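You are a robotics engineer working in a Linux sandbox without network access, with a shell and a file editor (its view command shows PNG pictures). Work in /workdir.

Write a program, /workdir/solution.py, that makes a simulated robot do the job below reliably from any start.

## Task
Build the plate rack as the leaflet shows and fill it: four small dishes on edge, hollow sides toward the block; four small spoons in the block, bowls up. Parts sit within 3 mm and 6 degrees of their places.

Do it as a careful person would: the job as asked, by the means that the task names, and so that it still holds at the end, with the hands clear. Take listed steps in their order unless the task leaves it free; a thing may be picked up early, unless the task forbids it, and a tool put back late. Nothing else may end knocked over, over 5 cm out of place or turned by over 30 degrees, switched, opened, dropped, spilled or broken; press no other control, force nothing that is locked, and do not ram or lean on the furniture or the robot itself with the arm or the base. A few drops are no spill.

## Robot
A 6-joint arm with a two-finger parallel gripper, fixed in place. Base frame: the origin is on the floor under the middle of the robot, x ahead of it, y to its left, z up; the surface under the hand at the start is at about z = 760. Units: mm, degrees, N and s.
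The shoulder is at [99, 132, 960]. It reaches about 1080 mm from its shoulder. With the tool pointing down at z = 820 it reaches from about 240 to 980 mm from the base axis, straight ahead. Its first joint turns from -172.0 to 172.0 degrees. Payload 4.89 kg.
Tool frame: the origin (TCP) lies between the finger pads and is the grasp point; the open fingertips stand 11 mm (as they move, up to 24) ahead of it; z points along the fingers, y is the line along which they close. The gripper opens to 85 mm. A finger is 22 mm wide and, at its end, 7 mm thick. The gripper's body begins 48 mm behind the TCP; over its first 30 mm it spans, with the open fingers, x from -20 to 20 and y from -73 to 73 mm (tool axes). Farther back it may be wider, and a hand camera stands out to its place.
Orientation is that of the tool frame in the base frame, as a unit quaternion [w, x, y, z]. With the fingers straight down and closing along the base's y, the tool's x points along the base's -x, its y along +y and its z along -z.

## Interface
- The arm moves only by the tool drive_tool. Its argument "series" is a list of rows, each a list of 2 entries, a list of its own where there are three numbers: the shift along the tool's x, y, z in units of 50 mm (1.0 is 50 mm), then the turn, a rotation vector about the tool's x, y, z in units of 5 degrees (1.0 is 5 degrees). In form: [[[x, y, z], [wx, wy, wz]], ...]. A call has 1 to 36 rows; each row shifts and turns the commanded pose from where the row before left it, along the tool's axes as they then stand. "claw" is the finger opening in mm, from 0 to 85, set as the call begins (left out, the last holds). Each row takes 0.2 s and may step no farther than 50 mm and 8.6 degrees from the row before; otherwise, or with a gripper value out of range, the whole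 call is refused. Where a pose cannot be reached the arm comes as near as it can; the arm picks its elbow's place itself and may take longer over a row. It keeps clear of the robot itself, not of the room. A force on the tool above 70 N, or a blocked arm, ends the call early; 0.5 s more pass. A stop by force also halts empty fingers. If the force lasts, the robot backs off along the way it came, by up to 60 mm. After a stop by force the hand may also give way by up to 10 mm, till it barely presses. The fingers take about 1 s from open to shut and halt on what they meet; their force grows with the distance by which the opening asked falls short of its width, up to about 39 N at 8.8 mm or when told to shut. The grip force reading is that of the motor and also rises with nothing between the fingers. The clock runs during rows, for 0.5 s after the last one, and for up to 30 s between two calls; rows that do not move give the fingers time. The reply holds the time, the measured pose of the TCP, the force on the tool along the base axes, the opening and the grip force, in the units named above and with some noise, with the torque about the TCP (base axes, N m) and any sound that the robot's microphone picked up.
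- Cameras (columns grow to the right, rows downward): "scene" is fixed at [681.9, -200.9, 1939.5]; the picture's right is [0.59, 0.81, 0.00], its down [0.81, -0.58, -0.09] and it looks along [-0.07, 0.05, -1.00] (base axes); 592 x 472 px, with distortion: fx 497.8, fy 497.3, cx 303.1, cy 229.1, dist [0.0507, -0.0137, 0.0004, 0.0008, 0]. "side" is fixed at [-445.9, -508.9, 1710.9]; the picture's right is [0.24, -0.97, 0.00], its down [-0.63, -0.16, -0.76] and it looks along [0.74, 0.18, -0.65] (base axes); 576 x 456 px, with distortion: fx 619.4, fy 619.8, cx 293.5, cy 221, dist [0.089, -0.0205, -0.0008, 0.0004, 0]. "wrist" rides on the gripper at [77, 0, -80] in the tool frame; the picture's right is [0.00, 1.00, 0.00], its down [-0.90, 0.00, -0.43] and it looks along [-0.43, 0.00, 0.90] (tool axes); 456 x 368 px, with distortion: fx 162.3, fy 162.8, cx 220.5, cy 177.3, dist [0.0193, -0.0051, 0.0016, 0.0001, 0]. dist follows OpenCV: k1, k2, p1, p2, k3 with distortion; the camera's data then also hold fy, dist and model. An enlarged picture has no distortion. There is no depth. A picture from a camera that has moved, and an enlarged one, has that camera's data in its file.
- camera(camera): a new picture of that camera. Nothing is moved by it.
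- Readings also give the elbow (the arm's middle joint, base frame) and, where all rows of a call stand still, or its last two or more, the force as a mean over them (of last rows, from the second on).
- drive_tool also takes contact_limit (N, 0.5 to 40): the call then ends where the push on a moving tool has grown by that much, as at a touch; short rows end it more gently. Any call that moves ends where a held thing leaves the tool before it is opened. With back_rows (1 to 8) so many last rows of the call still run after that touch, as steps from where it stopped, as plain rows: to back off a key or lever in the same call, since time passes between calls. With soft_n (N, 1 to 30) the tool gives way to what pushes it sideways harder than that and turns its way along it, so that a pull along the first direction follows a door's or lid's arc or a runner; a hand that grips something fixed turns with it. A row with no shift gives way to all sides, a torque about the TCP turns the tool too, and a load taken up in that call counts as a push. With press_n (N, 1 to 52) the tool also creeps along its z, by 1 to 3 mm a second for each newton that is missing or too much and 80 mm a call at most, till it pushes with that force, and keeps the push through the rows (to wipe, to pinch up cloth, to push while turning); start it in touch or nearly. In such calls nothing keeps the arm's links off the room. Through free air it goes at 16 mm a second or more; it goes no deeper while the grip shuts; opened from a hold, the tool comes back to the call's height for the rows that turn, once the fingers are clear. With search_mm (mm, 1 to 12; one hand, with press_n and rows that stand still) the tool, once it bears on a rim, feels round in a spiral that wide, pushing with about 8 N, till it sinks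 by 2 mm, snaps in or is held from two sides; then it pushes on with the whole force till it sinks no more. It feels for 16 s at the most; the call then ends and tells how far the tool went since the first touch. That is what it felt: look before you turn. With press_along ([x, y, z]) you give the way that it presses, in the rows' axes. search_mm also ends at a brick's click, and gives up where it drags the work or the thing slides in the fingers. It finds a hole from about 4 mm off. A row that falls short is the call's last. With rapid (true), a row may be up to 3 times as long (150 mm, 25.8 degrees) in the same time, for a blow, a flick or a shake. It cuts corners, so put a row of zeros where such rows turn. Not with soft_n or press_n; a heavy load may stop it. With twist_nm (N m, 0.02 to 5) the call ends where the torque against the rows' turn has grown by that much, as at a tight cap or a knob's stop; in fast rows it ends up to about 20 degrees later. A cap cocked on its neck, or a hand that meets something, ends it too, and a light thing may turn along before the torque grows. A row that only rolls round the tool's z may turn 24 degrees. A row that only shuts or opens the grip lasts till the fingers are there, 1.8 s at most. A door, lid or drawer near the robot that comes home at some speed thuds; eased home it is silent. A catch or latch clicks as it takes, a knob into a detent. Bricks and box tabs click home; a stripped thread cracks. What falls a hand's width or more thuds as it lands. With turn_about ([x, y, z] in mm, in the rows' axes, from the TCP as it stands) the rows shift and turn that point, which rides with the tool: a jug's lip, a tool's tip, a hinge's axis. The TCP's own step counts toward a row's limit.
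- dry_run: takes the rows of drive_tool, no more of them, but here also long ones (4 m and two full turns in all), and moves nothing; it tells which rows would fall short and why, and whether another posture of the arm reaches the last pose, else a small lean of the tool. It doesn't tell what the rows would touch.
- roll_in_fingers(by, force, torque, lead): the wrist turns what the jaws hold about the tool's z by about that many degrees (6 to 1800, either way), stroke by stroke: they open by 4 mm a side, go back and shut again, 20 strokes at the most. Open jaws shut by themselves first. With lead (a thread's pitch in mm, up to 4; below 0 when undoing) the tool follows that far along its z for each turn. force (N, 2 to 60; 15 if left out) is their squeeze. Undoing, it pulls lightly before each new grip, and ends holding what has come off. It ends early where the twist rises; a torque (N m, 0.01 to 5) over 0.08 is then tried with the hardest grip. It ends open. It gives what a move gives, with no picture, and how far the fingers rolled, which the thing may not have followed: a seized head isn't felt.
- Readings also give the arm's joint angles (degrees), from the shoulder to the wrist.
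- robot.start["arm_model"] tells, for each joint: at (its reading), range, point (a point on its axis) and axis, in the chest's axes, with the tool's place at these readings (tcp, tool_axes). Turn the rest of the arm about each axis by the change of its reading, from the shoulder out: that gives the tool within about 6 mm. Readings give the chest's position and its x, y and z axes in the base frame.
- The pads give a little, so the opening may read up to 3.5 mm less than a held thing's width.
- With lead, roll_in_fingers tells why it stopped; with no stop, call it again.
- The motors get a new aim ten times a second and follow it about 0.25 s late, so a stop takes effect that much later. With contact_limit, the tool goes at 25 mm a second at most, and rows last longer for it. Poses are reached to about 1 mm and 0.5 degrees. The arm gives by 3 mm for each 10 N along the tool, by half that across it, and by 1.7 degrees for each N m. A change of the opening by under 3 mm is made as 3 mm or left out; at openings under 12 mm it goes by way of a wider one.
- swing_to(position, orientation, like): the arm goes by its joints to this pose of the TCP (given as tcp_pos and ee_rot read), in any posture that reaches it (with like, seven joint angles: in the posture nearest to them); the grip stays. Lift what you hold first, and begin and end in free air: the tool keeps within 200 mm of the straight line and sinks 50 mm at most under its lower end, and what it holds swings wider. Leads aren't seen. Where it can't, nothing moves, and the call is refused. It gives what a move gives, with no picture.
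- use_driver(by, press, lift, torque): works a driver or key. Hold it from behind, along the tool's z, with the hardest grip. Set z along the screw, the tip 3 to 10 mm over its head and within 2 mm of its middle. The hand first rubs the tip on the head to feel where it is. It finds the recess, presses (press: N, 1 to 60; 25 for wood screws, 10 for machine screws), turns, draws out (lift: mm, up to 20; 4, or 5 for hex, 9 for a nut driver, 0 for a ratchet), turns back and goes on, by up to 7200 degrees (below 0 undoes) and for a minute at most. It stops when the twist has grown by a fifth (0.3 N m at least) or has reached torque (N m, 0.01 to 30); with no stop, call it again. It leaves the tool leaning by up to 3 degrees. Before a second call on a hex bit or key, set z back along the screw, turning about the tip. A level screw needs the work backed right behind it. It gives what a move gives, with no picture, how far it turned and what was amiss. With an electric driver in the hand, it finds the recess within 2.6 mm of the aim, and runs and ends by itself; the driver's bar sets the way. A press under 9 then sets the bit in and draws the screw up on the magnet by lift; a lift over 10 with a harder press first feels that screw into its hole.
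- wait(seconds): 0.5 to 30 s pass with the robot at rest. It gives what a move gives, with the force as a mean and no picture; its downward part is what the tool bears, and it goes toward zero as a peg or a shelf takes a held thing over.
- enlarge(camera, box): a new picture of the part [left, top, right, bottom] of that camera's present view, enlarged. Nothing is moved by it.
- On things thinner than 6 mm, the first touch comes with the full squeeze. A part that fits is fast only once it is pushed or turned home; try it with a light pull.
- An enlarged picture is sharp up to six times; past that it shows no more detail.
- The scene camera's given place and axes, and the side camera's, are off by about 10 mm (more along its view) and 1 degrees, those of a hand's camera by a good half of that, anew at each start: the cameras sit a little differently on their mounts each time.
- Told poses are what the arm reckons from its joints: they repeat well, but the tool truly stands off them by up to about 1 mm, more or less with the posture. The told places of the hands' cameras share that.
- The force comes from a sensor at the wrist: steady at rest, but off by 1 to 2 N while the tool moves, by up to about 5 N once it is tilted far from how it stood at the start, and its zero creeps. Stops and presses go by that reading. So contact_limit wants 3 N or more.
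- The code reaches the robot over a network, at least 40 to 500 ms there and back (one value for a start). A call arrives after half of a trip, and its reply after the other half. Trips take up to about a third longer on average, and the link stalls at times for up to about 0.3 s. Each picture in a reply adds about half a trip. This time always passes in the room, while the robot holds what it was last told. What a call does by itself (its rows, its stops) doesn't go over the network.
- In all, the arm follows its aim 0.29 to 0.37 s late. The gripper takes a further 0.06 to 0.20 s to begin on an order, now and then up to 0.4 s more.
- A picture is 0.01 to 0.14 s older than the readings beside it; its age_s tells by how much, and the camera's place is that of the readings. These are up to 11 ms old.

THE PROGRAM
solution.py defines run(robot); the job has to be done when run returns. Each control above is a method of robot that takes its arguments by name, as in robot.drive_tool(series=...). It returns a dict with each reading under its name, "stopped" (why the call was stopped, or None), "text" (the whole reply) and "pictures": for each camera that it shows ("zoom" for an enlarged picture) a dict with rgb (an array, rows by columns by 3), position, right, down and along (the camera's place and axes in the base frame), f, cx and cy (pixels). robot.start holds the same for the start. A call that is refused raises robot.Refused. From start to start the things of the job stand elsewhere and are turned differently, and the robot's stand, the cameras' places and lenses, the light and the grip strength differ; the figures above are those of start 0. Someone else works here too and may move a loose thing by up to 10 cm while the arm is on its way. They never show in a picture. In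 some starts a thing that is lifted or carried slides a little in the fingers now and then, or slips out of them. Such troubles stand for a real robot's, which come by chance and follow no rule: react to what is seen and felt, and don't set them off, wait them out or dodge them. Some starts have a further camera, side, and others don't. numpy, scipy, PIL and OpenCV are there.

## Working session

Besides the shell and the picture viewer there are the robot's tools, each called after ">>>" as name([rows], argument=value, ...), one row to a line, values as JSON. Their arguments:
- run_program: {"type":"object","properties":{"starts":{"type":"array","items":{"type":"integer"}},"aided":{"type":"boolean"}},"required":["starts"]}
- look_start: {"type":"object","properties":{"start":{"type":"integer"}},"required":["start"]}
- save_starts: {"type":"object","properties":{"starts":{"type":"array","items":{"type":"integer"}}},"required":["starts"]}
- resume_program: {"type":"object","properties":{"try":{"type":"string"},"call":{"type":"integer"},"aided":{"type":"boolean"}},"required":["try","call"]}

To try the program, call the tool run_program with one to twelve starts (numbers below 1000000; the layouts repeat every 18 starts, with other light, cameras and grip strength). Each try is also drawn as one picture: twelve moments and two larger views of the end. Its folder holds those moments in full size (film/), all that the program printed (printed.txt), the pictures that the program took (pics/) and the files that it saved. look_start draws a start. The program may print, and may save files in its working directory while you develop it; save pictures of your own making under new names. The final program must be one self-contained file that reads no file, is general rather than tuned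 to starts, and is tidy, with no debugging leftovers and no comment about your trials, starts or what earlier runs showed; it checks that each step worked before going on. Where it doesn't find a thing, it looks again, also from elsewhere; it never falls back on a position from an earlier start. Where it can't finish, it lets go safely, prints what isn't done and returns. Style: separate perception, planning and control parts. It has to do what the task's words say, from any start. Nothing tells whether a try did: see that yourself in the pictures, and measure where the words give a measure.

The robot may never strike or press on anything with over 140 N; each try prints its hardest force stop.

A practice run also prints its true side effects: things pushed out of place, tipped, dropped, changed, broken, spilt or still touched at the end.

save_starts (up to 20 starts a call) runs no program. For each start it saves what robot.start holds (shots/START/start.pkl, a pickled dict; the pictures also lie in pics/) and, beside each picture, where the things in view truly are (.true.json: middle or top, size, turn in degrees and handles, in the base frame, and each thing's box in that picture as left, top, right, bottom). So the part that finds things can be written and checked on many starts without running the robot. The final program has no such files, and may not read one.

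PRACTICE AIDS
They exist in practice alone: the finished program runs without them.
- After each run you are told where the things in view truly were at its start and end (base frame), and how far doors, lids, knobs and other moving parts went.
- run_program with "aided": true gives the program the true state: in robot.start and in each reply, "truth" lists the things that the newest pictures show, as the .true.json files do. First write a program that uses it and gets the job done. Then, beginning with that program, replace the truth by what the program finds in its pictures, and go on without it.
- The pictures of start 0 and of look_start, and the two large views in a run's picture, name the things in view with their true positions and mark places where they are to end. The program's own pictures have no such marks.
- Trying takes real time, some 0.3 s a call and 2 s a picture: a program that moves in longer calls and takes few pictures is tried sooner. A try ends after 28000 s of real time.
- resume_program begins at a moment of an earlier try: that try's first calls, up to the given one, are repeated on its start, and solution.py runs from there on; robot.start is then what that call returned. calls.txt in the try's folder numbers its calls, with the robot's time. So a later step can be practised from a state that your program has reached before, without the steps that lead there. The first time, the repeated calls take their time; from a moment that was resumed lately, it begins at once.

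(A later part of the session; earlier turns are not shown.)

```bash
cd /workdir; cat src/60_build.py; cat dev/hooks.py dev/mk.sh dev/x2.py dev/x1.py dev/resume.py dev/tools.py
```

```text
# ----------------------------------------------------------------------------------------
# The job: building
# ----------------------------------------------------------------------------------------

PATIENCE = 10   # how many mishaps in a row are borne


class Builder:
    """Works through the leaflet's steps."""

    def __init__(self, robot):
        self.arm, self.bench = Arm(robot), Bench()
        self.pilot = Pilot(self.arm, self.bench)
        self.scout = Scout(self.pilot)
        self.plan = self.origin = None

    def build(self):
        self.scout.begin()
        mishaps, fewest, upset = 0, len(PLACES), None
        while self.bench.free_places():
            place = self.bench.next_place()
            try:
                if upset:
                    self.recover(upset, give_back=mishaps % 3 == 0)
                else:
                    self.bring(place)
                upset = None
            except Mishap as mishap:
                print(f'{place.kind.name.capitalize()}: {mishap}.')
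                mishaps, upset = mishaps + 1, place.kind
                if mishaps > PATIENCE:
                    raise Mishap(f'a {place.kind.name} could not be set in') from mishap
            if len(self.bench.free_places()) < fewest:
                mishaps, fewest = 0, len(self.bench.free_places())
        self.pilot.rise()

    def bring(self, place):
        if not self.pilot.load:
            self.pick(place)
        if not self.plan.direct:
            self.lay_down()
            self.pick(place, rested=True)
        if not self.plan.direct:
            raise Mishap('no grasp takes it to its place')
        self.deliver(place)
        self.release(place)

    def holds(self):
        load = self.pilot.load
        return load is not None and abs(self.arm.opening - HANDLING[load.kind].width) < 2

    def recover(self, kind, give_back):
        """Gets clear, and looks anew at whatever may have changed."""
        arm, pilot = self.arm, self.pilot
        arm.rest()
        if arm.opening < 1:
            pilot.load = None
        if not pilot.load and arm.aim[2, 3] < self.bench.table + 300:
            self.let_go(arm.opening + 10)
        pilot.rise()
        self.scout.find_base()
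        if pilot.load and (give_back or not self.holds()):
            self.give_back()
        if not pilot.load:
            self.scout.review(kind)
            self.scout.survey(upset=kind)

    def let_go(self, opening):
        self.arm.grip(min(opening, 85))
        self.pilot.load = None
        self.pilot.withdraw(self.arm.aim @ shift(0, 0, -45))

    def give_back(self):
        """Sets the load down where it was taken."""
        handling = HANDLING[self.pilot.load.kind]
        if not self.pilot.go(shift(0, 0, handling.lift + 15) @ self.origin):
            raise Mishap('no way was found to put it back')
        self.arm.creep(self.origin)
        self.let_go(max(handling.release, self.arm.opening + 8))

    def pick(self, place, rested=False):
        """Takes a fallen part if there is one, else the nearest that can be taken."""
        bench = self.bench
        for thing in sorted((thing for thing in bench.loose if thing.kind is place.kind), key=lambda thing: (
                bench.doubts(thing), thing.lie is LAID_OUT[thing.kind], apart(thing.pose, bench.base)[0])):
            if self.scout.inspect(thing):
                for plan in GraspPlanner(self.pilot.kinematics, bench, thing).plans(place, rested)[:8]:
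                    if self.pilot.go(thing.pose @ plan.grasp.tool @ shift(0, 0, -40), plan.grasp.opening):
                        return self.take(thing, plan)
            elif bench.lacks(place.kind):
                raise Mishap('one is not where it was seen')
        raise Mishap('none can be taken')

    def take(self, thing, plan):
        arm, bench, handling, grasp = self.arm, self.bench, HANDLING[thing.kind], plan.grasp
        tool = thing.pose @ grasp.tool
        bench.failed_grasps.append(tool)
        self.scout.confirm(thing)
        near = tool @ shift(0, 0, -fingertip(grasp.opening) - 4)
        arm.move(near, 8)
        arm.settle(near, [[0, 0, fingertip(grasp.opening)]])
        if not arm.creep(tool, grasp.slack):
            raise Mishap('the fingers met something beside it')
        arm.grip(handling.nip)
        held = shift((inverse(arm.tool) @ tool)[:3, 3] * [1, 0, 1]) @ grasp.held
        self.pilot.load, self.plan, self.origin = Thing(thing.kind, held), plan, arm.tool
        bench.loose.remove(thing)
        if thing.lie is LAID_OUT[thing.kind]:
            bench.vacated.append(thing)
        if not arm.follow(lines([arm.aim] + [motion @ arm.aim for motion in plan.way_up], 5, 3), contact_limit=12):
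            self.pilot.load = None
            raise Mishap('it does not come up')
        if handling.nip:
            arm.grip(0)
        arm.move(shift(0, 0, handling.lift - 25) @ arm.aim, 15)
        if not self.holds():
            raise Mishap('it is not in the fingers as it should be')
        bench.failed_grasps.pop()
        self.scout.check_load()

    def lay_down(self):
        """Lays the load on its rest."""
        load, rest = self.pilot.load, self.bench.base @ self.plan.goal
        for _ in range(2):
            if not self.pilot.go(shift(0, 0, 28) @ rest @ inverse(load.pose)):
                raise Mishap('no way was found to lay it down')
            self.scout.check_load()
        self.arm.creep(shift(0, 0, -1) @ rest @ inverse(load.pose), push=4)
        self.let_go(self.plan.grasp.opening)
        self.bench.loose.append(Thing(load.kind, rest, FALLEN[load.kind]))

    def deliver(self, place):
        arm, load, handling, base = self.arm, self.pilot.load, HANDLING[place.kind], self.bench.base

        def carrying(along, up, across=0.0):
            return base @ shift(along, across, up) @ self.plan.goal @ inverse(load.pose)

        along, up = handling.way_in[0]
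        if not self.pilot.go(carrying(along, handling.hover)):
            raise Mishap('no way was found to carry it')
        if place.kind is SPOON:
            base = self.scout.sight_slots()
        else:
            self.scout.follow_base(3 if place.kind is DISH else 0)
            base = self.bench.base
        self.scout.check_load()
        for along, up in handling.way_in:
            if not arm.creep(carrying(along, up), 4):
                raise Mishap('it met something on its way in')
        foot = load.kind.hull(load.pose)
        foot = foot[np.argsort(apply(arm.tool, foot)[:, 2])[:4]]
        for across in (0, 1.5, -1.5, 3, -3) if place.kind is SPOON else (0, 0, 0):
            arm.move(carrying(0, up, across), 6)
            arm.settle(carrying(0, up, across), foot)
            goal = carrying(0, handling.short, across)
            if not arm.creep(goal, handling.slack, handling.push) and handling.search:
                arm.search(handling.search, handling.push)
            if not self.holds():
                raise Mishap('it has left the fingers')
            if apart(arm.tool, goal)[0] < handling.slack and (place.kind is DISH or self.scout.load_stays(place)):
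                return
            arm.move(shift(0, 0, carrying(0, up)[2, 3] - arm.aim[2, 3]) @ arm.aim, 6)
            if handling.search:
                self.scout.follow_base()
                base = self.bench.base
            self.scout.check_load()
        raise Mishap('it does not go in')

    def release(self, place):
        bench = self.bench
        self.let_go(HANDLING[place.kind].release)
        bench.built.append(place)
        if HANDLING[place.kind].search:
            self.scout.follow_base()
        filled = set(bench.built)
        self.scout.review(place.kind)
        if filled - set(bench.built):
            raise Mishap('one is not in its place')
        if not bench.free_places(place.kind):
            bench.loose = [thing for thing in bench.loose if thing.kind is not place.kind]

    def give_up(self):
        """Sets down what is held and takes the hand clear."""
        try:
            self.arm.rest()
            if self.holds():
                self.pilot.rise()
                self.give_back()
            self.pilot.rise()
        except Mishap as mishap:
            print(f'While clearing up: {mishap}.')


def run(robot):
    builder = Builder(robot)
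    try:
        builder.build()
    except Mishap as mishap:
        builder.give_up()
        left = [f'{len(places)} x {places[0].kind.name}' for places in map(builder.bench.free_places, HANDLING) if places]
        print(f'Not done, since {mishap}. Not on the rack: {", ".join(left) or "nothing"}.')


import pickle,sys,time,random,base64,zlib
np.set_printoptions(precision=2,suppress=True,linewidth=170)
U=unit([-1,-1,0]); V=unit([1,-1,0])
STUCK=[]; LOG=[]; DBG=[]; ARM=[None]; CALLS=[0]; CHECKPOINTS=[]; RESUME=None
DROPS={}; DROP=[None]; RNG=random.Random(); ONLY=None; EXTRA=None
KINDS={k.name:k for k in (BASE,LEAFLET,DIVIDER,BLOCK,DISH,SPOON)}; ALL=list(PLACES); SKIP=False
def dbg(*a): DBG.append('t%.0f '%(ARM[0].reading['clock'] if ARM[0] else 0)+' '.join(str(x) for x in a))
class Counting:
    def __init__(s,r): s.r=r
    def __getattr__(s,n):
        x=getattr(s.r,n)
        if n in('start','Refused'): return x
        def f(*a,**k): CALLS[0]+=1; return x(*a,**k)
        return f
_look=Camera.look
def look(self,points=None):
    v=_look(self,points); v.clock=self.arm.reading['clock']; v.fits=[]; v.index=len(LOG); v.caller=sys._getframe(1).f_code.co_name; v.caller=sys._getframe(2).f_code.co_name if v.caller=='view_load' else v.caller; LOG.append(v)
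    if len(LOG)>25: LOG[-25].__dict__.pop('slopes',None)
    return v
Camera.look=look
_init=Arm.__init__
def init(self,robot): _init(self,robot); ARM[0]=self
Arm.__init__=init
NAMES={id(k.outline):k.name for k in KINDS.values()}
_fit=fit
def fit(views,outline,guess,*a,**k):
    r=_fit(views,outline,guess,*a,**k); who=sys._getframe(1).f_code.co_name
    if who=='<genexpr>': who='inspect'
    if who not in('examine','attempt','stands'):
        for v in views:
            if hasattr(v,'fits') and len(v.fits)<40: v.fits.append((outline,r.pose,r.quality))
        E=inverse(guess)@r.pose
        dbg('  fit',who,NAMES.get(id(outline),len(outline)),[getattr(v,'index','') for v in views],'q%.2f n%d'%(r.quality,r.shown),E[:3,3],rotation_vector(E),*((r.pose[:3,3].round(),'tilt %.0f'%angle_between(r.pose[:3,2],UP)) if who=='inspect' else ()))
    return r
_stock=Scout.take_stock
def take_stock(self,*a):
    t=time.process_time(); _stock(self,*a)
    for v in LOG: v.__dict__.pop('slopes',None)
    dbg('  stock %.0fs'%(time.process_time()-t),' '.join('%s%s %.2f(%d,%d,%d)'%(x.kind.name[:3],'' if x.lie is LAID_OUT.get(x.kind) else '*',x.quality,*x.pose[:3,3]) for x in self.bench.loose))
Scout.take_stock=take_stock
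_cal=calibrate
def calibrate(s,b):
    r=_cal(s,b); E=inverse(HAND_CAMERA)@r[0]; dbg('calibrated',[len(x[2]) for x in s],E[:3,3],rotation_vector(E),'base',r[1][:3,3],'%.2f'%bearing(r[1][:3,0]),'err %.2f'%r[2]); return r
def say(a,t=''):
    r=a.reading; dbg(t,np.array(r['tcp_pos']),'F',r.get('mean force',r['wrist_force']),'w',r['width'],('force' if 'as much as was asked' in (r['stopped'] or '') else (r['stopped'] or '')[:50]),r.get('sound',''))
_follow=Arm.follow
def follow(self,poses,**k):
    if DROP[0] is not None and len(poses)>1 and 'search_mm' not in k and 'claw' not in k:
        lengths=np.cumsum([sum(apart(a,b)) for a,b in zip([self.aim]+poses,poses)]); n=int(np.searchsorted(lengths,DROP[0])); DROP[0]-=lengths[-1]
        if DROP[0]<0:
            DROP[0]=None; _follow(self,poses[:n],**k); p=self.aim[:3,3].round()
            _follow(self,poses[n:n+4],claw=min(self.opening+9,85)); _follow(self,[self.aim],claw=0); _follow(self,[self.aim])
            self.reading['stopped']='the held thing left the tool (made)'; self.aim=self.tool; print('DROP made at',p); return False
    r=_follow(self,poses,**k)
    if (not r and ('contact_limit' not in k or 'left' in self.reading['stopped']) and 'search_mm' not in k) or self.reading.get('sound'): say(self,'  stop '+str(k))
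    return r
Arm.follow=follow
_cf=Arm.can_follow
def can_follow(self,poses):
    r=_cf(self,poses)
    if not r: dbg('dry run refused',poses[-1][:3,3])
    return r
Arm.can_follow=can_follow
_go=Pilot.go
def go(self,goal,*a,**k):
    r=_go(self,goal,*a,**k)
    if not r: dbg('no route',sys._getframe(1).f_code.co_name,goal[:3,3],'%.0f %.0f'%(self.planner.clearance(self.arm.aim,self.extras()),self.planner.clearance(goal,self.extras()))); STUCK.append(([tuple(x) for x in self.bench.solids()],self.arm.aim,goal,self.extras(*a),self.load and (self.load.kind.name,self.load.pose)))
    return r
Pilot.go=go
def save_log():
    pickle.dump(STUCK,open('stuck.pkl','wb')); pickle.dump(CHECKPOINTS,open('checkpoints.pkl','wb'))
    pickle.dump([{k:x for k,x in v.__dict__.items() if k!='slopes'} for v in LOG],open('log.pkl','wb'))
    open('debug.txt','w').write('\n'.join(DBG)+'\n')
_creep=Arm.creep
def creep(self,goal,*a,**k):
    r=_creep(self,goal,*a,**k); dbg('  creep',r,self.tool[:3,3]-goal[:3,3],'F',self.reading['wrist_force']); return r
Arm.creep=creep
_grip=Arm.grip
def grip(self,o):
    if o>9: DROP[0]=None
    _grip(self,o); say(self,'grip %g'%o)
    if sys._getframe(1).f_code.co_name=='take' and DROP[0] is None and o==HANDLING[TAKEN[0]].nip:
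        n,p,lo,hi=DROPS.get(TAKEN[0].name,(0,0,0,0))
        if n and RNG.random()<p: DROPS[TAKEN[0].name]=(n-1,p,lo,hi); DROP[0]=RNG.uniform(lo,hi)
Arm.grip=grip
TAKEN=[None]
def pack(t): return (t.kind.name,t.pose,None if t.lie is None else t.lie is LAID_OUT.get(t.kind),t.quality)
def unpack(x): k=KINDS[x[0]]; return Thing(k,x[1],None if x[2] is None else (LAID_OUT if x[2] else FALLEN)[k],x[3])
def checkpoint(b,what):
    e=b.bench
    CHECKPOINTS.append(dict(call=CALLS[0],what=what,clock=b.arm.reading['clock'],kin={k:([tuple(s) for s in x] if k=='stand' else x) for k,x in b.pilot.kinematics.__dict__.items()},mount=b.scout.camera.mount,
        table=e.table,base=e.base,leaflet=e.leaflet,built=[ALL.index(p) for p in e.built],loose=[pack(t) for t in e.loose],vacated=[pack(t) for t in e.vacated],row=list(e.row),
        phantoms=[pack(t) for t in e.phantoms],failed=list(e.failed_grasps),load=b.pilot.load and pack(b.pilot.load),origin=b.origin,plan=b.plan and (b.plan.merit,tuple(b.plan.grasp),*b.plan[2:])))
    return '#%d'%(len(CHECKPOINTS)-1)
for _n in ('pick','take','lay_down','deliver','release','recover'):
    def _wrap(f,n):
        def g(self,*a,**k):
            if n=='take': TAKEN[0]=a[0].kind
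            dbg('==',n,getattr(a[0],'kind',a[0]).name if a else '','w',self.arm.opening,checkpoint(self,n) if n in('pick','recover') else '',
                *(('merit %.0f'%a[1].merit,'direct' if a[1].direct else 'rest %s'%a[1].goal[:2,3].round(),'z',a[1].grasp.tool[:3,2],'at',a[1].grasp.tool[:3,3].round()) if n=='take' else ()))
            r=f(self,*a,**k)
            if n=='release' and EXTRA: EXTRA(self,*a)
            return r
        return g
    setattr(Builder,_n,_wrap(getattr(Builder,_n),_n))
def restore(b,c):
    e=b.bench; e.table,e.base,e.leaflet,e.row,e.failed_grasps=c['table'],c['base'],c['leaflet'],c['row'],c['failed']
    e.built=[ALL[i] for i in c['built']]; e.loose=[unpack(x) for x in c['loose']]; e.phantoms=[unpack(x) for x in c['phantoms']]; e.vacated=[unpack(x) for x in c['vacated']]
    b.scout.camera.mount=c['mount']; b.pilot.load=c['load'] and unpack(c['load']); b.origin=c['origin']; b.plan=c['plan'] and Plan(c['plan'][0],Grasp(*c['plan'][1]),*c['plan'][2:])
_run=run
def run(robot):
    RNG.seed(str(robot.start['tcp_pos'])+str(DROPS))
    if RESUME:
        c=pickle.loads(zlib.decompress(base64.b64decode(RESUME))); CALLS[0]=c['call']
        def kin(self,start): self.__dict__.update(c['kin']); self.stand=[Solid(*s) for s in self.stand]
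        Kinematics.__init__=kin; Scout.begin=lambda self:None
        _b=Builder.build; _r=Builder.bring; todo=[c['what']=='recover']
        def build(self): restore(self,c); _b(self)
        def bring(self,place):
            if todo[0]: todo[0]=False; raise Mishap('resumed')
            _r(self,place)
        Builder.build=build; Builder.bring=bring
    if ONLY: PLACES[:]=[p for p in PLACES if p.kind.name in ONLY]
    if SKIP:
        _c=Builder.build
        def build2(self):
            while True:
                try: return _c(self)
                except Mishap as m:
                    if 'could not be set' not in str(m): raise
                    print('SKIP',m); self.give_up(); PLACES.remove(self.bench.next_place()); Scout.begin=lambda self:None
        Builder.build=build2
    try: _run(Counting(robot))
    finally: save_log()
_fl=fit_held
def fit_held(view,kind,where,play):
    r=_fl(view,kind,where,play); E=inverse(where)@r.pose; p=apply(inverse(where)@view.tool,[0,0,18]); dbg('  load [%d] q%.2f'%(view.index,r.quality),apply(E,p)-p,rotation_vector(E))
    view.fits[:]=[(held_outline(kind,apply(inverse(r.pose),view.eye[:3,3])),r.pose,r.quality)]; return r
_search=Arm.search
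def search(self,*a): p=self.tool[:3,3]; _search(self,*a); dbg('  search',self.tool[:3,3]-p)
Arm.search=search
_print=print
def print(*a): dbg('!!',*a); _print('t%.0f'%ARM[0].reading['clock'],*a)
_stands=stands; QS=[]
def stands(views,place,base):
    r=_stands(views,place,base); QS.append('%.2f'%r); return r
_review=Scout.review
def review(self,kind):
    n=len(LOG); was=''.join('x' if p in self.bench.built else '-' for p in PLACES if p.kind is kind); del QS[:]; _review(self,kind)
    dbg('  review',kind.name,list(range(n,len(LOG))),was,*QS)
    for v in LOG[n:]: v.fits[:]=[(p.kind.outline,self.bench.base@p.pose,float(q)) for p,q in zip([p for p in PLACES if p.kind is kind],QS)]
Scout.review=review
#!/bin/bash
# dev/mk.sh experiment.py : all of src, hooks, then the experiment's run()
cd /workdir
(cat src/[0-9]*.py dev/hooks.py; cat $1) > solution.py && python3 -c "import solution"

DROPS={'dish':(2,0.6,10,520),'spoon':(2,0.6,10,480)}; SKIP=True; PATIENCE=2

DROPS={'divider':(3,0.7,15,380)}; ONLY=['divider']
"""dev/resume.py RUN checkpoint [experiment.py]: builds solution.py for resume_program"""
import pickle,sys,base64,zlib,os
c=pickle.load(open(f'/workdir/runs/{sys.argv[1]}/checkpoints.pkl','rb'))[int(sys.argv[2])]
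open('/tmp/resume.py','w').write((open(sys.argv[3]).read() if len(sys.argv)>3 else '')+'\nRESUME=%r\n'%base64.b64encode(zlib.compress(pickle.dumps(c))))
os.system('/workdir/dev/mk.sh /tmp/resume.py'); print('call',c['call'],c['what'],'clock',c['clock'])
os.system(f"grep -E '^ *({c['call']-1}|{c['call']}|{c['call']+1})\\b' /workdir/runs/{sys.argv[1]}/calls.txt | cut -c1-90")
import pickle,glob,json,sys,os,time
for f in sorted(glob.glob('/workdir/src/[0-9]*.py')): exec(compile(open(f).read(),f,'exec'))
np.set_printoptions(precision=2,suppress=True,linewidth=200)
U=unit([-1,-1,0]); V=unit([1,-1,0])
def load(path):
    if not path.endswith('.pkl'): path=f'/workdir/runs/{path}/log.pkl'
    out=[]
    for d in pickle.load(open(path,'rb')):
        v=View.__new__(View); v.__dict__.update(d); out.append(v)
    return out
def draw(v,items=None,scale=1,text=''):
    im=cv2.resize(v.rgb,None,fx=scale,fy=scale,interpolation=cv2.INTER_CUBIC)
    if items is None: items=[f[:2] for f in v.fits[-6:]]; text+=' '+' '.join('%.2f'%f[2] for f in v.fits[-6:])
    for rows,T in items:
        P=apply(T,rows[:,:3]); side=unit(np.cross(rows[:,3:6]@T[:3,:3].T,P-v.eye[:3,3]))
        for sg in (1,-1):
            Q=P+sg*side*rows[:,6:7]
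            for q,h in zip(v.project(Q),v.shows(Q)):
                if np.abs(q).max()<5000: cv2.circle(im,tuple(np.int32(np.round(((q+.5)*scale-.5)*16))),14,(0,255,0) if h else (255,0,0),-1,cv2.LINE_AA,4)
    cv2.putText(im,text,(3,14),0,.45,(255,255,0),1,cv2.LINE_AA)
    return im
def show(ims,path='/workdir/pics/a.png',cols=3):
    h=max(i.shape[0] for i in ims); w=max(i.shape[1] for i in ims); rows=-(-len(ims)//cols); W=np.zeros((rows*h,min(cols,len(ims))*w,3),np.uint8)
    for k,i in enumerate(ims): W[k//cols*h:k//cols*h+i.shape[0],k%cols*w:k%cols*w+i.shape[1]]=i
    cv2.imwrite(path,W[...,::-1])
if __name__=='__main__':
    L=load(sys.argv[1]); sc=float(sys.argv[2]); idx=[int(i) for i in sys.argv[3:]] or range(len(L))
    show([draw(L[i],None,sc,'%d t%.0f'%(i,L[i].clock)) for i in idx],cols=max(1,int(4.2/sc)))
```

```bash
cd /workdir; for s in 25 26 28 29 31 32 33; do echo "--- $s"; grep -E "review|!!" runs/030_start$s/debug.txt | cut -c1-130; done
```

```text
--- 25
t224   review divider [33, 34] x---- 0.61 0.01 0.11 0.02 0.04
t315   review divider [43, 44] xx--- 0.58 0.59 0.13 0.11 0.05
t399   review divider [53, 54] xxx-- 0.56 0.55 0.56 0.12 0.05
t484   review divider [63, 64] xxxx- 0.55 0.51 0.54 0.56 0.07
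t569   review divider [73, 74] xxxxx 0.55 0.52 0.51 0.53 0.58
t648   review block [83, 84] x 0.71
t760   review dish [91, 92] x--- 0.66 0.36 0.38 0.35
t866   review dish [99, 100] xx-- 0.71 0.68 0.39 0.42
t916 !! DROP made at [843. 159. 987.]
t916 !! Dish: the arm was stopped: the held thing left the tool (made).
t965   review dish [110, 111] xx-x 0.71 0.69 0.38 0.42
t1147   review dish [132, 133] xxxx 0.70 0.67 0.63 0.39
t1147 !! Dish: one is not in its place.
t1208   review dish [139, 140] xxx- 0.70 0.68 0.64 0.38
t1381   review dish [161, 162] xxxx 0.68 0.68 0.64 0.64
t1420 !! DROP made at [ 300. -492.  936.]
t1420 !! Spoon: the arm was stopped: the held thing left the tool (made).
t1470   review spoon [172, 173] ---- 0.13 0.14 0.21 0.20
t1541 !! Spoon: one is not where it was seen.
t1590   review spoon [195, 196] ---- 0.13 0.12 0.25 0.20
t1797   review spoon [232, 233] ---x 0.13 0.15 0.27 0.71
t1839 !! DROP made at [ 237. -543.  870.]
t1839 !! Spoon: the arm was stopped: the held thing left the tool (made).
t1888   review spoon [243, 244] ---x 0.12 0.14 0.27 0.69
t2107   review spoon [280, 281] --xx 0.13 0.18 0.62 0.70
t2203   review spoon [289, 290] -xxx 0.14 0.63 0.63 0.69
t2215 !! Spoon: one is not where it was seen.
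t2265   review spoon [298, 299] -xxx 0.12 0.63 0.65 0.70
t2413 !! Spoon: one is not where it was seen.
t2462   review spoon [335, 336] -xxx 0.13 0.67 0.65 0.71
t2609 !! Spoon: one is not where it was seen.
t2609 !! SKIP a spoon could not be set in
--- 26
t210   review divider [33, 34] x---- 0.59 0.05 0.09 0.05 0.06
t279   review divider [43, 44] xx--- 0.56 0.62 0.08 0.13 0.06
t352   review divider [53, 54] xxx-- 0.56 0.58 0.58 0.12 0.05
t423   review divider [63, 64] xxxx- 0.57 0.55 0.52 0.59 0.08
t492   review divider [73, 74] xxxxx 0.54 0.55 0.50 0.55 0.54
t574   review block [83, 84] x 0.87
t619 !! DROP made at [ 739.  110. 1067.]
t619 !! Dish: the arm was stopped: the held thing left the tool (made).
t657   review dish [94, 95] ---- 0.33 0.35 0.36 0.35
t769 !! DROP made at [ 737.  -68. 1068.]
t769 !! Dish: the arm was stopped: the held thing left the tool (made).
t805   review dish [119, 120] ---- 0.30 0.39 0.35 0.42
t973   review dish [141, 142] x--x 0.60 0.39 0.38 0.39
t973 !! Dish: one is not in its place.
t1019   review dish [148, 149] x--- 0.59 0.35 0.42 0.28
t1169   review dish [170, 171] xxx- 0.68 0.58 0.33 0.40
t1169 !! Dish: one is not in its place.
t1216   review dish [177, 178] xx-- 0.68 0.59 0.35 0.45
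t1370   review dish [199, 200] xxxx 0.68 0.61 0.62 0.46
t1408 !! DROP made at [ 482. -297.  900.]
t1408 !! Spoon: the arm was stopped: the held thing left the tool (made).
t1458   review spoon [210, 211] ---- 0.13 0.10 0.25 0.32
t1658   review spoon [239, 240] ---x 0.11 0.16 0.30 0.68
t1736   review spoon [248, 249] --xx 0.10 0.15 0.63 0.70
t1776 !! DROP made at [ 432. -290.  978.]
t1776 !! Spoon: the arm was stopped: the held thing left the tool (made).
t1824   review spoon [259, 260] --xx 0.09 0.10 0.63 0.67
t2055   review spoon [296, 297] -xxx 0.12 0.59 0.64 0.70
t2055 !! Spoon: none can be taken.
t2110   review spoon [303, 304] -xxx 0.11 0.59 0.63 0.65
t2206 !! Spoon: the fingers met something beside it.
t2258   review spoon [327, 328] -xxx 0.11 0.59 0.64 0.67
t2354 !! Spoon: the fingers met something beside it.
t2354 !! SKIP a spoon could not be set in
--- 28
t196   review divider [33, 34] x---- 0.59 0.01 0.14 0.03 0.07
t266   review divider [43, 44] xx--- 0.57 0.56 0.12 0.12 0.06
t336   review divider [53, 54] xxx-- 0.56 0.55 0.52 0.11 0.06
t406   review divider [63, 64] xxxx- 0.54 0.51 0.50 0.54 0.07
t476   review divider [73, 74] xxxxx 0.54 0.48 0.48 0.48 0.56
t539   review block [83, 84] x 0.67
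t633   review dish [91, 92] x--- 0.61 0.38 0.46 0.33
t666 !! DROP made at [657.  56. 984.]
t666 !! Dish: the arm was stopped: the held thing left the tool (made).
t710   review dish [102, 103] x-x- 0.61 0.37 0.41 0.38
t854   review dish [124, 125] xxx- 0.69 0.61 0.40 0.36
t890 !! DROP made at [ 671.  -29. 1069.]
t890 !! Dish: the arm was stopped: the held thing left the tool (made).
t928   review dish [135, 136] xxx- 0.68 0.57 0.37 0.39
t1007 !! Dish: it is not in the fingers as it should be.
t1056   review dish [159, 160] xx-- 0.69 0.60 0.37 0.38
t1133 !! Dish: it is not in the fingers as it should be.
t1133 !! SKIP a dish could not be set in
t1187 !! Dish: it has left the fingers.
t1236   review dish [185, 186] xx- 0.68 0.60 0.41
t1350   review spoon [208, 209] ---x 0.12 0.16 0.23 0.67
t1411   review spoon [217, 218] --xx 0.14 0.18 0.58 0.66
t1473   review spoon [226, 227] -xxx 0.12 0.64 0.59 0.62
t1505 !! DROP made at [ 144. -566.  841.]
t1505 !! Spoon: the arm was stopped: the held thing left the tool (made).
t1542   review spoon [237, 238] -xxx 0.13 0.66 0.59 0.65
t1627 !! DROP made at [ 279. -416.  978.]
t1627 !! Spoon: the arm was stopped: the held thing left the tool (made).
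t1661   review spoon [262, 263] -xxx 0.14 0.67 0.56 0.64
t1825   review spoon [293, 294] xxxx 0.74 0.66 0.51 0.64
--- 29
t214   review divider [33, 34] x---- 0.63 0.04 0.14 0.01 0.07
t294   review divider [43, 44] xx--- 0.58 0.59 0.13 0.11 0.06
t374   review divider [53, 54] xxx-- 0.57 0.54 0.56 0.10 0.06
t454   review divider [63, 64] xxxx- 0.58 0.52 0.53 0.55 0.06
t540   review divider [73, 74] xxxxx 0.57 0.51 0.51 0.51 0.60
t614   review block [83, 84] x 0.84
t644 !! Dish: it does not come up.
t698   review dish [93, 94] ---- 0.35 0.40 0.37 0.43
t787 !! Dish: it does not come up.
t843   review dish [117, 118] ---x 0.29 0.40 0.39 0.43
t936 !! Dish: it does not come up.
t990   review dish [141, 142] -x-x 0.36 0.44 0.38 0.38
t1076 !! Dish: it does not come up.
t1132   review dish [165, 166] -x-- 0.35 0.43 0.37 0.36
t1231 !! DROP made at [ 669.  -52. 1113.]
t1231 !! Dish: the arm was stopped: the held thing left the tool (made).
t1231 !! SKIP a dish could not be set in
t1270 !! Dish: it has left the fingers.
t1324   review dish [192, 193] x-- 0.40 0.38 0.32
t1414 !! Dish: it does not come up.
t1469   review dish [216, 217] --- 0.39 0.38 0.35
t1653   review dish [238, 239] x-- 0.69 0.40 0.34
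t1713 !! Dish: it does not come up.
t1768   review dish [249, 250] x-- 0.66 0.41 0.35
t1864 !! Dish: it does not come up.
t1918   review dish [273, 274] xx- 0.65 0.39 0.35
t2011 !! Dish: it does not come up.
t2068   review dish [297, 298] x-- 0.63 0.41 0.34
t2162 !! Dish: it does not come up.
t2162 !! SKIP a dish could not be set in
t2250   review spoon [323, 324] ---x 0.12 0.16 0.26 0.67
t2335   review spoon [332, 333] --xx 0.15 0.19 0.66 0.70
t2366 !! DROP made at [ 272. -508.  808.]
t2366 !! Spoon: it does not come up.
t2417   review spoon [342, 343] --xx 0.16 0.15 0.69 0.68
t2511 !! DROP made at [ 274. -507.  955.]
t2511 !! Spoon: the arm was stopped: the held thing left the tool (made).
t2559   review spoon [367, 368] --xx 0.15 0.18 0.68 0.70
t2698   review spoon [390, 391] -xxx 0.12 0.63 0.63 0.70
t2803   review spoon [400, 401] xxxx 0.74 0.65 0.63 0.71
--- 31
t211   review divider [37, 38] x---- 0.61 0.08 0.09 0.02 0.08
t290   review divider [47, 48] xx--- 0.57 0.60 0.10 0.08 0.06
t364   review divider [57, 58] xxx-- 0.58 0.57 0.57 0.07 0.08
t447   review divider [67, 68] xxxx- 0.54 0.50 0.51 0.53 0.09
t532   review divider [77, 78] xxxxx 0.56 0.48 0.52 0.50 0.56
t610   review block [87, 88] x 0.87
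t707   review dish [95, 96] x--- 0.64 0.32 0.44 0.33
t802   review dish [103, 104] xxx- 0.71 0.65 0.33 0.33
t802 !! Dish: one is not in its place.
t848   review dish [110, 111] xx-- 0.75 0.62 0.36 0.34
t942 !! Dish: the arm was stopped: stopped in row 8: the held thing left the tool; the commanded pose is now the measured one.
t984   review dish [135, 136] xx-- 0.74 0.62 0.39 0.32
t1077 !! DROP made at [ 872.   66. 1070.]
t1077 !! Dish: the arm was stopped: the held thing left the tool (made).
t1077 !! SKIP a dish could not be set in
t1103 !! Dish: it met something on its way in.
t1107 !! Dish: the base was not found again.
t1120 !! Dish: the base was not found again.
t1134 !! Dish: the base was not found again.
t1134 !! SKIP a dish could not be set in
t1144 !! Spoon: no way was found to a near view.
t1163 !! Spoon: the base was not found again.
t1175 !! Spoon: the base was not found again.
t1187 !! Spoon: the base was not found again.
t1187 !! SKIP a spoon could not be set in
t1197 !! Spoon: no way was found to a near view.
t1214 !! Spoon: the base was not found again.
t1226 !! Spoon: the base was not found again.
t1238 !! Spoon: the base was not found again.
t1238 !! SKIP a spoon could not be set in
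t1249 !! Spoon: no way was found to a near view.
t1266 !! Spoon: the base was not found again.
t1277 !! Spoon: the base was not found again.
t1288 !! Spoon: the base was not found again.
t1288 !! SKIP a spoon could not be set in
t1297 !! Spoon: no way was found to a near view.
t1314 !! Spoon: the base was not found again.
t1325 !! Spoon: the base was not found again.
t1336 !! Spoon: the base was not found again.
t1336 !! SKIP a spoon could not be set in
--- 32
t212   review divider [33, 34] x---- 0.58 0.07 0.10 0.05 0.05
t310   review divider [43, 44] xx--- 0.54 0.08 0.07 0.11 0.09
t310 !! Divider: one is not in its place.
t370   review divider [50, 51] x---- 0.54 0.09 0.07 0.11 0.09
t481 !! Divider: no way was found to carry it.
t510 !! Divider: no way was found to carry it.
t510 !! SKIP a divider could not be set in
t513 !! While clearing up: no way was found to put it back.
t513 !! Divider: no way was found to carry it.
t538 !! Divider: no way was found to put it back.
t563 !! Divider: no way was found to carry it.
t589 !! Divider: no way was found to carry it.
t589 !! SKIP a divider could not be set in
t592 !! While clearing up: no way was found to put it back.
t592 !! Divider: no way was found to carry it.
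t616 !! Divider: no way was found to put it back.
t641 !! Divider: no way was found to carry it.
t667 !! Divider: no way was found to carry it.
t667 !! SKIP a divider could not be set in
t670 !! While clearing up: no way was found to put it back.
t670 !! Divider: no way was found to carry it.
t694 !! Divider: no way was found to put it back.
t720 !! Divider: no way was found to carry it.
t745 !! Divider: no way was found to carry it.
t745 !! SKIP a divider could not be set in
t748 !! While clearing up: no way was found to put it back.
t748 !! Block: no way was found to carry it.
t773 !! Block: no way was found to put it back.
t798 !! Block: no way was found to carry it.
t823 !! Block: no way was found to carry it.
t823 !! SKIP a block could not be set in
t827 !! While clearing up: no way was found to put it back.
t827 !! Dish: no way was found to carry it.
t851 !! Dish: no way was found to put it back.
t876 !! Dish: no way was found to carry it.
t902 !! Dish: no way was found to carry it.
t902 !! SKIP a dish could not be set in
t905 !! While clearing up: no way was found to put it back.
t905 !! Dish: no way was found to carry it.
t929 !! Dish: no way was found to put it back.
t955 !! Dish: no way was found to carry it.
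t980 !! Dish: no way was found to carry it.
t980 !! SKIP a dish could not be set in
t983 !! While clearing up: no way was found to put it back.
t983 !! Dish: no way was found to carry it.
t1008 !! Dish: no way was found to put it back.
t1033 !! Dish: no way was found to carry it.
t1059 !! Dish: no way was found to carry it.
t1059 !! SKIP a dish could not be set in
t1062 !! While clearing up: no way was found to put it back.
t1062 !! Dish: no way was found to carry it.
t1086 !! Dish: no way was found to put it back.
t1112 !! Dish: no way was found to carry it.
t1137 !! Dish: no way was found to carry it.
t1137 !! SKIP a dish could not be set in
t1141 !! While clearing up: no way was found to put it back.
t1141 !! Spoon: no way was found to carry it.
t1165 !! Spoon: no way was found to put it back.
t1190 !! Spoon: no way was found to carry it.
t1216 !! Spoon: no way was found to carry it.
t1216 !! SKIP a spoon could not be set in
t1219 !! While clearing up: no way was found to put it back.
t1219 !! Spoon: no way was found to carry it.
t1243 !! Spoon: no way was found to put it back.
t1268 !! Spoon: no way was found to carry it.
t1294 !! Spoon: no way was found to carry it.
t1294 !! SKIP a spoon could not be set in
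t1297 !! While clearing up: no way was found to put it back.
t1297 !! Spoon: no way was found to carry it.
t1321 !! Spoon: no way was found to put it back.
t1347 !! Spoon: no way was found to carry it.
t1372 !! Spoon: no way was found to carry it.
t1372 !! SKIP a spoon could not be set in
t1375 !! While clearing up: no way was found to put it back.
t1375 !! Spoon: no way was found to carry it.
t1399 !! Spoon: no way was found to put it back.
t1425 !! Spoon: no way was found to carry it.
t1450 !! Spoon: no way was found to carry it.
t1450 !! SKIP a spoon could not be set in
t1454 !! While clearing up: no way was found to put it back.
--- 33
t191   review divider [33, 34] x---- 0.61 0.04 0.12 0.05 0.06
t270   review divider [43, 44] xx--- 0.61 0.62 0.09 0.11 0.05
t300 !! Divider: the arm was stopped: stopped in row 5: the held thing left the tool; the commanded pose is now the measured one.
t348   review divider [54, 55] xx--- 0.60 0.64 0.11 0.11 0.05
t418 !! Divider: one is not where it was seen.
t468   review divider [77, 78] xx--- 0.59 0.63 0.10 0.11 0.06
t682   review divider [115, 116] xxx-- 0.55 0.59 0.59 0.12 0.08
t693 !! Divider: one is not where it was seen.
t742   review divider [124, 125] xxx-- 0.54 0.55 0.60 0.14 0.08
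t822 !! Divider: one is not where it was seen.
t871   review divider [149, 150] xxx-- 0.55 0.58 0.60 0.14 0.08
t956 !! Divider: none can be taken.
t956 !! SKIP a divider could not be set in
t982 !! Divider: none can be taken.
t1034   review divider [182, 183] xxx- 0.53 0.58 0.57 0.09
t1245   review divider [212, 213] xxxx 0.54 0.59 0.54 0.59
t1313   review block [222, 223] x 0.85
t1350 !! Dish: the arm was stopped: stopped in row 23: the held thing left the tool; the commanded pose is now the measured one.
t1394   review dish [233, 234] ---- 0.17 0.35 0.32 0.46
t1534   review dish [255, 256] x--x 0.15 0.35 0.44 0.45
t1534 !! Dish: one is not in its place.
t1588   review dish [262, 263] --xx 0.15 0.31 0.31 0.45
t1677 !! DROP made at [868. -94. 866.]
t1677 !! Dish: it is not in the fingers as it should be.
t1729   review dish [286, 287] ---x 0.16 0.32 0.36 0.42
t1818 !! DROP made at [842. -82. 935.]
t1818 !! Dish: the arm was stopped: the held thing left the tool (made).
t1868   review dish [311, 312] ---x 0.15 0.34 0.46 0.43
t1985 !! Dish: it met something on its way in.
t1985 !! SKIP a dish could not be set in
t1996 !! While clearing up: the arm was stopped: stopped in row 31: the held thing left the tool; the commanded pose is now the me
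t2074   review dish [335, 336] xxx 0.32 0.35 0.39
t2074 !! Dish: one is not in its place.
t2131   review dish [342, 343] --- 0.30 0.34 0.39
t2273   review dish [364, 365] x-- 0.40 0.36 0.40
t2382   review dish [372, 373] xx- 0.38 0.71 0.40
t2382 !! Dish: one is not in its place.
t2439   review dish [379, 380] -x- 0.36 0.71 0.40
t2610 !! Dish: it has left the fingers.
t2616 !! Dish: the arm was stopped: stopped in row 6: the held thing left the tool; the commanded pose is now the measured one.
t2616 !! SKIP a dish could not be set in
t2650 !! Dish: it has left the fingers.
t2699   review dish [422, 423] x- 0.69 0.41
t2754 !! Spoon: the arm fell short.
t2797   review spoon [443, 444] ---- 0.09 0.09 0.24 0.33
t2854 !! Spoon: the arm fell short.
t2897   review spoon [464, 465] ---- 0.08 0.09 0.24 0.32
t2986 !! DROP made at [ 446. -447.  933.]
t2986 !! Spoon: the arm was stopped: the held thing left the tool (made).
t2986 !! SKIP a spoon could not be set in
t3013 !! Spoon: it has left the fingers.
t3058   review spoon [491, 492] --- 0.12 0.14 0.23
t3133 !! Spoon: it is not in the fingers as it should be.
t3176   review spoon [515, 516] --- 0.10 0.12 0.21
t3234 !! Spoon: the arm fell short.
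t3277   review spoon [536, 537] --- 0.16 0.10 0.21
t3370 !! Spoon: the base has moved.
t3370 !! SKIP a spoon could not be set in
t3406 !! Spoon: one is not where it was seen.
t3455   review spoon [564, 565] -- 0.20 0.17
t3576   review spoon [587, 588] -x 0.22 0.73
t3594 !! Spoon: the arm was stopped: stopped in row 13: the force on the tool passed its limit at 90 N (the readings are from afte
t3643   review spoon [596, 597] -x 0.23 0.74
t3711 !! Spoon: the arm was stopped: stopped in row 2: the force on the tool passed its limit at 105 N (the readings are from afte
t3763   review spoon [619, 620] -x 0.16 0.72
t3827 !! Spoon: the arm was stopped: stopped in row 10: the force on the tool passed its limit at 86 N (the readings are from afte
t3827 !! SKIP a spoon could not be set in
```

```bash
cd /workdir; ls runs/030_start29 runs/030_start29/film; tail -c 1500 runs/030_start29/printed.txt; echo; tail -5 runs/030_start29/calls.txt | cut -c1-300; cat runs/030_start29/*.json 2>/dev/null | head -c 600
```

```text
runs/030_start29:
calls.txt
checkpoints.pkl
debug.txt
film
film.png
log.pkl
pics
printed.txt
solution.py
stuck.pkl

runs/030_start29/film:
00_0s.png
01_80s.png
02_140s.png
03_276s.png
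04_435s.png
05_746s.png
06_918s.png
07_1266s.png
08_1557s.png
09_2130s.png
10_2489s.png
11_2807s.png
t644 Dish: it does not come up.
t787 Dish: it does not come up.
t936 Dish: it does not come up.
t1076 Dish: it does not come up.
t1231 DROP made at [ 669.  -52. 1113.]
t1231 Dish: the arm was stopped: the held thing left the tool (made).
t1231 SKIP a dish could not be set in
t1270 Dish: it has left the fingers.
t1414 Dish: it does not come up.
t1713 Dish: it does not come up.
t1864 Dish: it does not come up.
t2011 Dish: it does not come up.
t2162 Dish: it does not come up.
t2162 SKIP a dish could not be set in
t2366 DROP made at [ 272. -508.  808.]
t2366 Spoon: it does not come up.
t2511 DROP made at [ 274. -507.  955.]
t2511 Spoon: the arm was stopped: the held thing left the tool (made).

1623 2789.9 s dry_run
1624 2797.9 s drive_tool
1625 2802.8 s drive_tool
1626 2803.0 s enlarge
1627 2806.6 s drive_tool
```

```bash
cd /workdir; awk '/== pick dish/{f=1} f' runs/030_start29/debug.txt | head -48 | cut -c1-190
```

```text
t614 == pick dish w 60.3 #6
t626   fit inspect dish [85, 86] q0.84 n180 [0.89 1.14 1.02] [0.19 1.64 0.  ] [762. -11. 786.] tilt 0
t630 == take dish w 16.5  merit 21 direct z [ 0.08 -0.74 -0.67] at [-8. 77. 11.]
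t630   fit confirm dish [87] q0.81 n76 [-0.79  0.84 -0.04] [-0.48 -0.35  0.  ]
t635   creep True [-0.1  -0.88 -0.03] F [-0.3, 0.8, 0.7]
t642 grip 7.5 [754.   65.2 796.9] F [-0.36, 0.97, 1.83] w 10.5  
t644   stop {'contact_limit': 12} [753.7  65.  821.1] F [-0.3, 1.2, 0.1] w 7.2 stopped in row 6: the held thing left the tool; th 
t644 !! Dish: it does not come up.
t644 == recover dish w 7.2 #7
t647 grip 17.2 [753.7  65.  820.9] F [-0.07, 1.16, 0.09] w 17.1  
t672   fit fit_rack 256 [91] q0.64 n256 [-0.45 -0.01  0.  ] [ 0.    0.   -0.08]
t672   fit fit_rack 256 [92] q0.67 n256 [-0.59 -0.13  0.  ] [ 0.    0.   -0.04]
t698   review dish [93, 94] ---- 0.35 0.40 0.37 0.43
t751   stock 2s dis 0.82(876,108,785) dis 0.76(923,-149,784) spo 0.83(295,-486,779) spo 0.83(318,-464,779) spo 0.83(273,-509,779) spo 0.79(250,-531,779) dis 0.70(1046,15,783) dis 0.85(761,-7
t751 == pick dish w 85.2 #8
t761   fit inspect dish [109, 110] q0.86 n180 [0.48 0.57 0.8 ] [0.36 1.82 0.  ] [761.  -7. 786.] tilt 0
t768 == take dish w 16.5  merit 21 direct z [-0.08 -0.74 -0.67] at [ 8. 77. 11.]
t768   fit confirm dish [111] q0.83 n76 [-0.59  0.65 -0.08] [-0.52 -0.51  0.  ]
t778   creep True [-0.52  0.27 -0.06] F [0.2, 0.7, 0.8]
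t785 grip 7.5 [769.   69.7 797. ] F [0.1, 0.53, 2.65] w 10.5  
t787   stop {'contact_limit': 12} [769.6  69.3 821.2] F [-0.1, 0.6, 0.4] w 6.9 stopped in row 6: the held thing left the tool; th 
t787 !! Dish: it does not come up.
t787 == recover dish w 6.9 #9
t791 grip 16.9 [769.6  69.3 821. ] F [-0.01, 0.57, 0.35] w 16.8  
t816   fit fit_rack 256 [115] q0.63 n256 [-0.41  0.04  0.  ] [ 0.   0.  -0.1]
t816   fit fit_rack 256 [116] q0.61 n256 [-0.36 -0.08  0.  ] [ 0.    0.   -0.05]
t843   review dish [117, 118] ---x 0.29 0.40 0.39 0.43
t896   stock 2s dis 0.81(875,108,785) spo 0.83(295,-486,779) spo 0.83(318,-464,779) spo 0.82(273,-509,779) dis 0.75(923,-149,784) spo 0.78(250,-531,780) dis 0.69(1046,16,784)
t896 == pick dish w 85.2 #10
t909   fit inspect dish [133, 134] q0.77 n180 [-0.19  0.16  0.93] [0.23 1.7  0.  ] [ 923. -149.  786.] tilt 1
t921 == take dish w 15.6  merit 20 direct z [-0.08 -0.74 -0.67] at [ 8. 77. 11.]
t921   fit confirm dish [135] q0.88 n75 [-0.14  0.6  -0.49] [-0.4  -0.37  0.  ]
t926   creep True [ 0.27 -0.57 -0.69] F [0.3, 0.8, 0.6]
t933 grip 7.5 [931.4 -72.8 796.4] F [0.08, 0.51, 3.31] w 11.1  
t936   stop {'contact_limit': 12} [931.1 -72.7 820.1] F [0.3, 0.8, 0.6] w 7.5 stopped in row 6: the held thing left the tool; th 
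t936 !! Dish: it does not come up.
t936 == recover dish w 7.5 #11
t939 grip 17.5 [931.1 -72.7 819.9] F [0.24, 0.75, 0.39] w 17.7  
t964   fit fit_rack 256 [139] q0.65 n256 [-0.55 -0.01  0.  ] [ 0.   0.  -0.1]
t964   fit fit_rack 256 [140] q0.63 n256 [-0.51  0.04  0.  ] [ 0.    0.   -0.05]
t990   review dish [141, 142] -x-x 0.36 0.44 0.38 0.38
t1044   stock 2s dis 0.81(876,108,784) spo 0.83(295,-486,779) spo 0.83(318,-464,779) spo 0.82(273,-509,779) spo 0.79(250,-531,780) dis 0.69(1046,16,783) dis 0.84(761,-3,785) dis 0.77(923,-14
t1044 == pick dish w 85.2 #12
t1053   fit inspect dish [157, 158] q0.88 n180 [0.31 0.47 1.02] [0.33 2.07 0.  ] [762.  -3. 786.] tilt 1
t1060 == take dish w 15.6  merit 20 direct z [ 0.6  -0.44 -0.67] at [-62.  45.  11.]
t1060   fit confirm dish [159] q0.93 n76 [-0.68  0.02 -0.4 ] [ 0.08 -1.02  0.  ]
t1067   creep True [ 0.26 -0.11  0.23] F [-1.1, 1.7, 0.6]
t1074 grip 7.5 [699.8  42.5 797.6] F [-0.96, 1.9, 0.96] w 9.9  
```

```bash
cd /workdir; grep -n -A32 "def take" /tmp/src_v27/60_build.py; grep -n -B2 -A16 "def dish_grasps" /tmp/src_v27/30_planning.py; grep -h -A6 "== take dish" runs/027_start18/debug.txt | cut -c1-160 | head -30;  grep -h -A7 "== take dish" runs/030_start25/debug.txt | cut -c1-160 | head -18
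```

```text
267-
268-
269:def dish_grasps(where, tilt=48, opening=16):
270-    """Leaning outward, one finger low under the brim and one over it; the brim then turns flat to the pads."""
271-    sin, cos = np.sin(np.radians(tilt)), np.cos(np.radians(tilt))
272-    middle = ((RIM + BRIM) * cos + 1.5 * sin) / 2
273-    depth = (DISH_HEIGHT - 1 - (middle + opening / 2 + 7) * sin) / cos
274-    for direction, side in itertools.product(range(0, 360, 12), (1, -1)):
275-        outward = heading(direction)
276-        along, across = -(sin * outward + cos * UP), cos * outward - sin * UP
277-        tool = frame(middle * across + (depth - fingertip(opening)) * along, along, side * np.cross(across, along))
278-        held = frame([0, -side, fingertip(2) + BRIM + 0.5], -side * EY, -UP)
279-        yield Grasp(tool, held, opening, -20 * (where[2, :3] @ outward))
280-
281-
282-def spoon_grasps(where, opening=19):
283-    """Leaning over the bowl, on the edges of the handle."""
284-    for tilt in (50, 55, 45, 60):
285-        along = rotation(EY * tilt) @ -UP
t665 == take dish w 16.4  merit 10 direct z [-0.23 -0.71 -0.67] at [24. 73. 11.]
t665   fit confirm dish [87] q0.85 n74 [-0.66  0.33 -0.2 ] [-0.37 -0.9  -0.  ]
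t674   creep True [ 0.43 -0.16  0.08] F [3.7, 0.2, -0.7]
t676 grip 7.5 [856.  -78.1 796.5] F [3.51, 0.05, 1.98] w 9.8  
t686 grip 0 [855.7 -77.8 820.2] F [3.91, 0.21, -0.45] w 6.6  
t688   load [88] q0.60 [-0.04 -0.08  0.13] [0.17 0.21 1.07]
t688 == deliver dish w 2.0 
t698   fit fit_rack 256 [89] q0.68 n256 [-0.46 -0.56  0.  ] [ 0.    0.   -0.01]
--
t776 == take dish w 16.0  merit 17 direct z [ 0.08 -0.74 -0.67] at [-8. 77. 11.]
t776   fit confirm dish [95] q0.90 n75 [-0.66  0.55 -0.69] [-0.45 -0.27  0.  ]
t782   creep True [-0.34 -0.64 -0.12] F [3.5, -0.1, -1.4]
t785 grip 7.5 [716.5  52.7 796.7] F [3.0, 0.55, 0.41] w 9.8  
t794 grip 0 [716.4  52.1 821.5] F [3.64, 0.29, -1.64] w 6.6  
t796   load [96] q0.59 [-0.02  0.03  0.29] [ 0.22  0.37 -0.38]
t796 == deliver dish w 2.0 
t805   fit fit_rack 256 [97] q0.74 n256 [-0.73 -0.68  0.  ] [ 0.    0.   -0.02]
--
```

```bash
cd /workdir; grep -n -B1 -A30 "def take\|def pick" /tmp/src_v27/*.py | grep -A34 "def take\b\|def take(" | cut -d- -f3- | cut -c1-150 | head -50; for r in 027_start18 027_start22; do grep -h -A5 "dish" runs/$r/debug.txt | grep -E "grip|creep|load|stop" | head -12 | cut -c1-150; done
```

```text
t520   creep True [ 0.22  0.03 -0.58] rot [-0.03  0.08  0.47] F [0.1, 1.9, -0.5]
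t523 grip 0 [859.9 188.6 798.1] F [-0.18, 1.17, 2.43] w 10.4  
t532   load [82] q0.32 [-0.   -0.    0.07] [0.16 0.16 0.97]
t536   creep True [ 1.92 -0.36  0.53] rot [0.15 0.14 0.14] F [-0.6, 1.2, 0.5]
t539   creep True [ 1.82 -0.36  0.73] rot [0.15 0.14 0.14] F [-0.4, 1.2, 0.1]
t542   creep True [ 1.6  -0.33  0.33] rot [0.15 0.14 0.14] F [-0.2, 1.6, -0.5]
t563 grip 12.5 [ 674.8 -138.   939.2] F [0.01, 0.93, 0.91] w 13.0  
t586   creep True [-0.49 -0.58  0.16] rot [ 0.29 -0.04 -0.04] F [-0.4, 1.4, -0.6]
t589 grip 0 [747.3  66.8 797.7] F [-0.73, 1.97, 2.54] w 10.1  
t599   load [88] q0.87 [-0.    0.    0.28] [0.28 0.37 0.7 ]
t602   creep True [ 0.04 -0.49  0.14] rot [-0.07  0.19 -0.1 ] F [-0.5, 0.6, -0.8]
t606   creep True [ 0.14 -0.29 -0.46] rot [-0.07  0.19 -0.1 ] F [-0.3, 1.5, 0.2]
t430   creep True [ 0.34 -0.   -0.25] rot [0.08 0.21 0.1 ] F [0.1, 4.9, 2.8]
t432 grip 0 [796.4 -14.8 799.6] F [-0.45, 6.29, 8.09] w 3.1  
t442   load [82] q0.60 [ 0.    0.   -0.19] [ -0.25  -0.26 -10.98]
t447   creep True [ 0.38 -0.42  0.24] rot [-0.12  0.2  -0.28] F [0.1, 0.6, -0.2]
t450   creep True [0.38 0.08 0.74] rot [-0.12  0.2  -0.28] F [-0.5, 1.2, 0.2]
t452   creep True [0.69 0.03 0.54] rot [-0.12  0.2  -0.28] F [-0.7, 1.0, -0.1]
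t514   load [92] q0.35 [ 0.    0.   -0.06] [-0.12 -0.16 18.15]
t521   creep True [ 0.18 -0.32 -0.57] rot [ 0.04 -0.05  0.19] F [-0.8, -0.8, -0.6]
t524   creep True [ 0.38 -0.52 -0.67] rot [ 0.04 -0.05  0.19] F [-0.2, -0.7, -0.6]
t527   creep True [ 0.59 -0.68 -0.97] rot [ 0.04 -0.05  0.19] F [0.2, -0.2, -0.3]
t547 grip 12.5 [ 727.1 -268.8  944.3] F [-0.42, -1.38, 0.38] w 12.9  
t576   creep True [ 0.39 -0.5  -0.  ] rot [ 0.34 -0.   -0.14] F [0.5, 5.2, 2.2]
```

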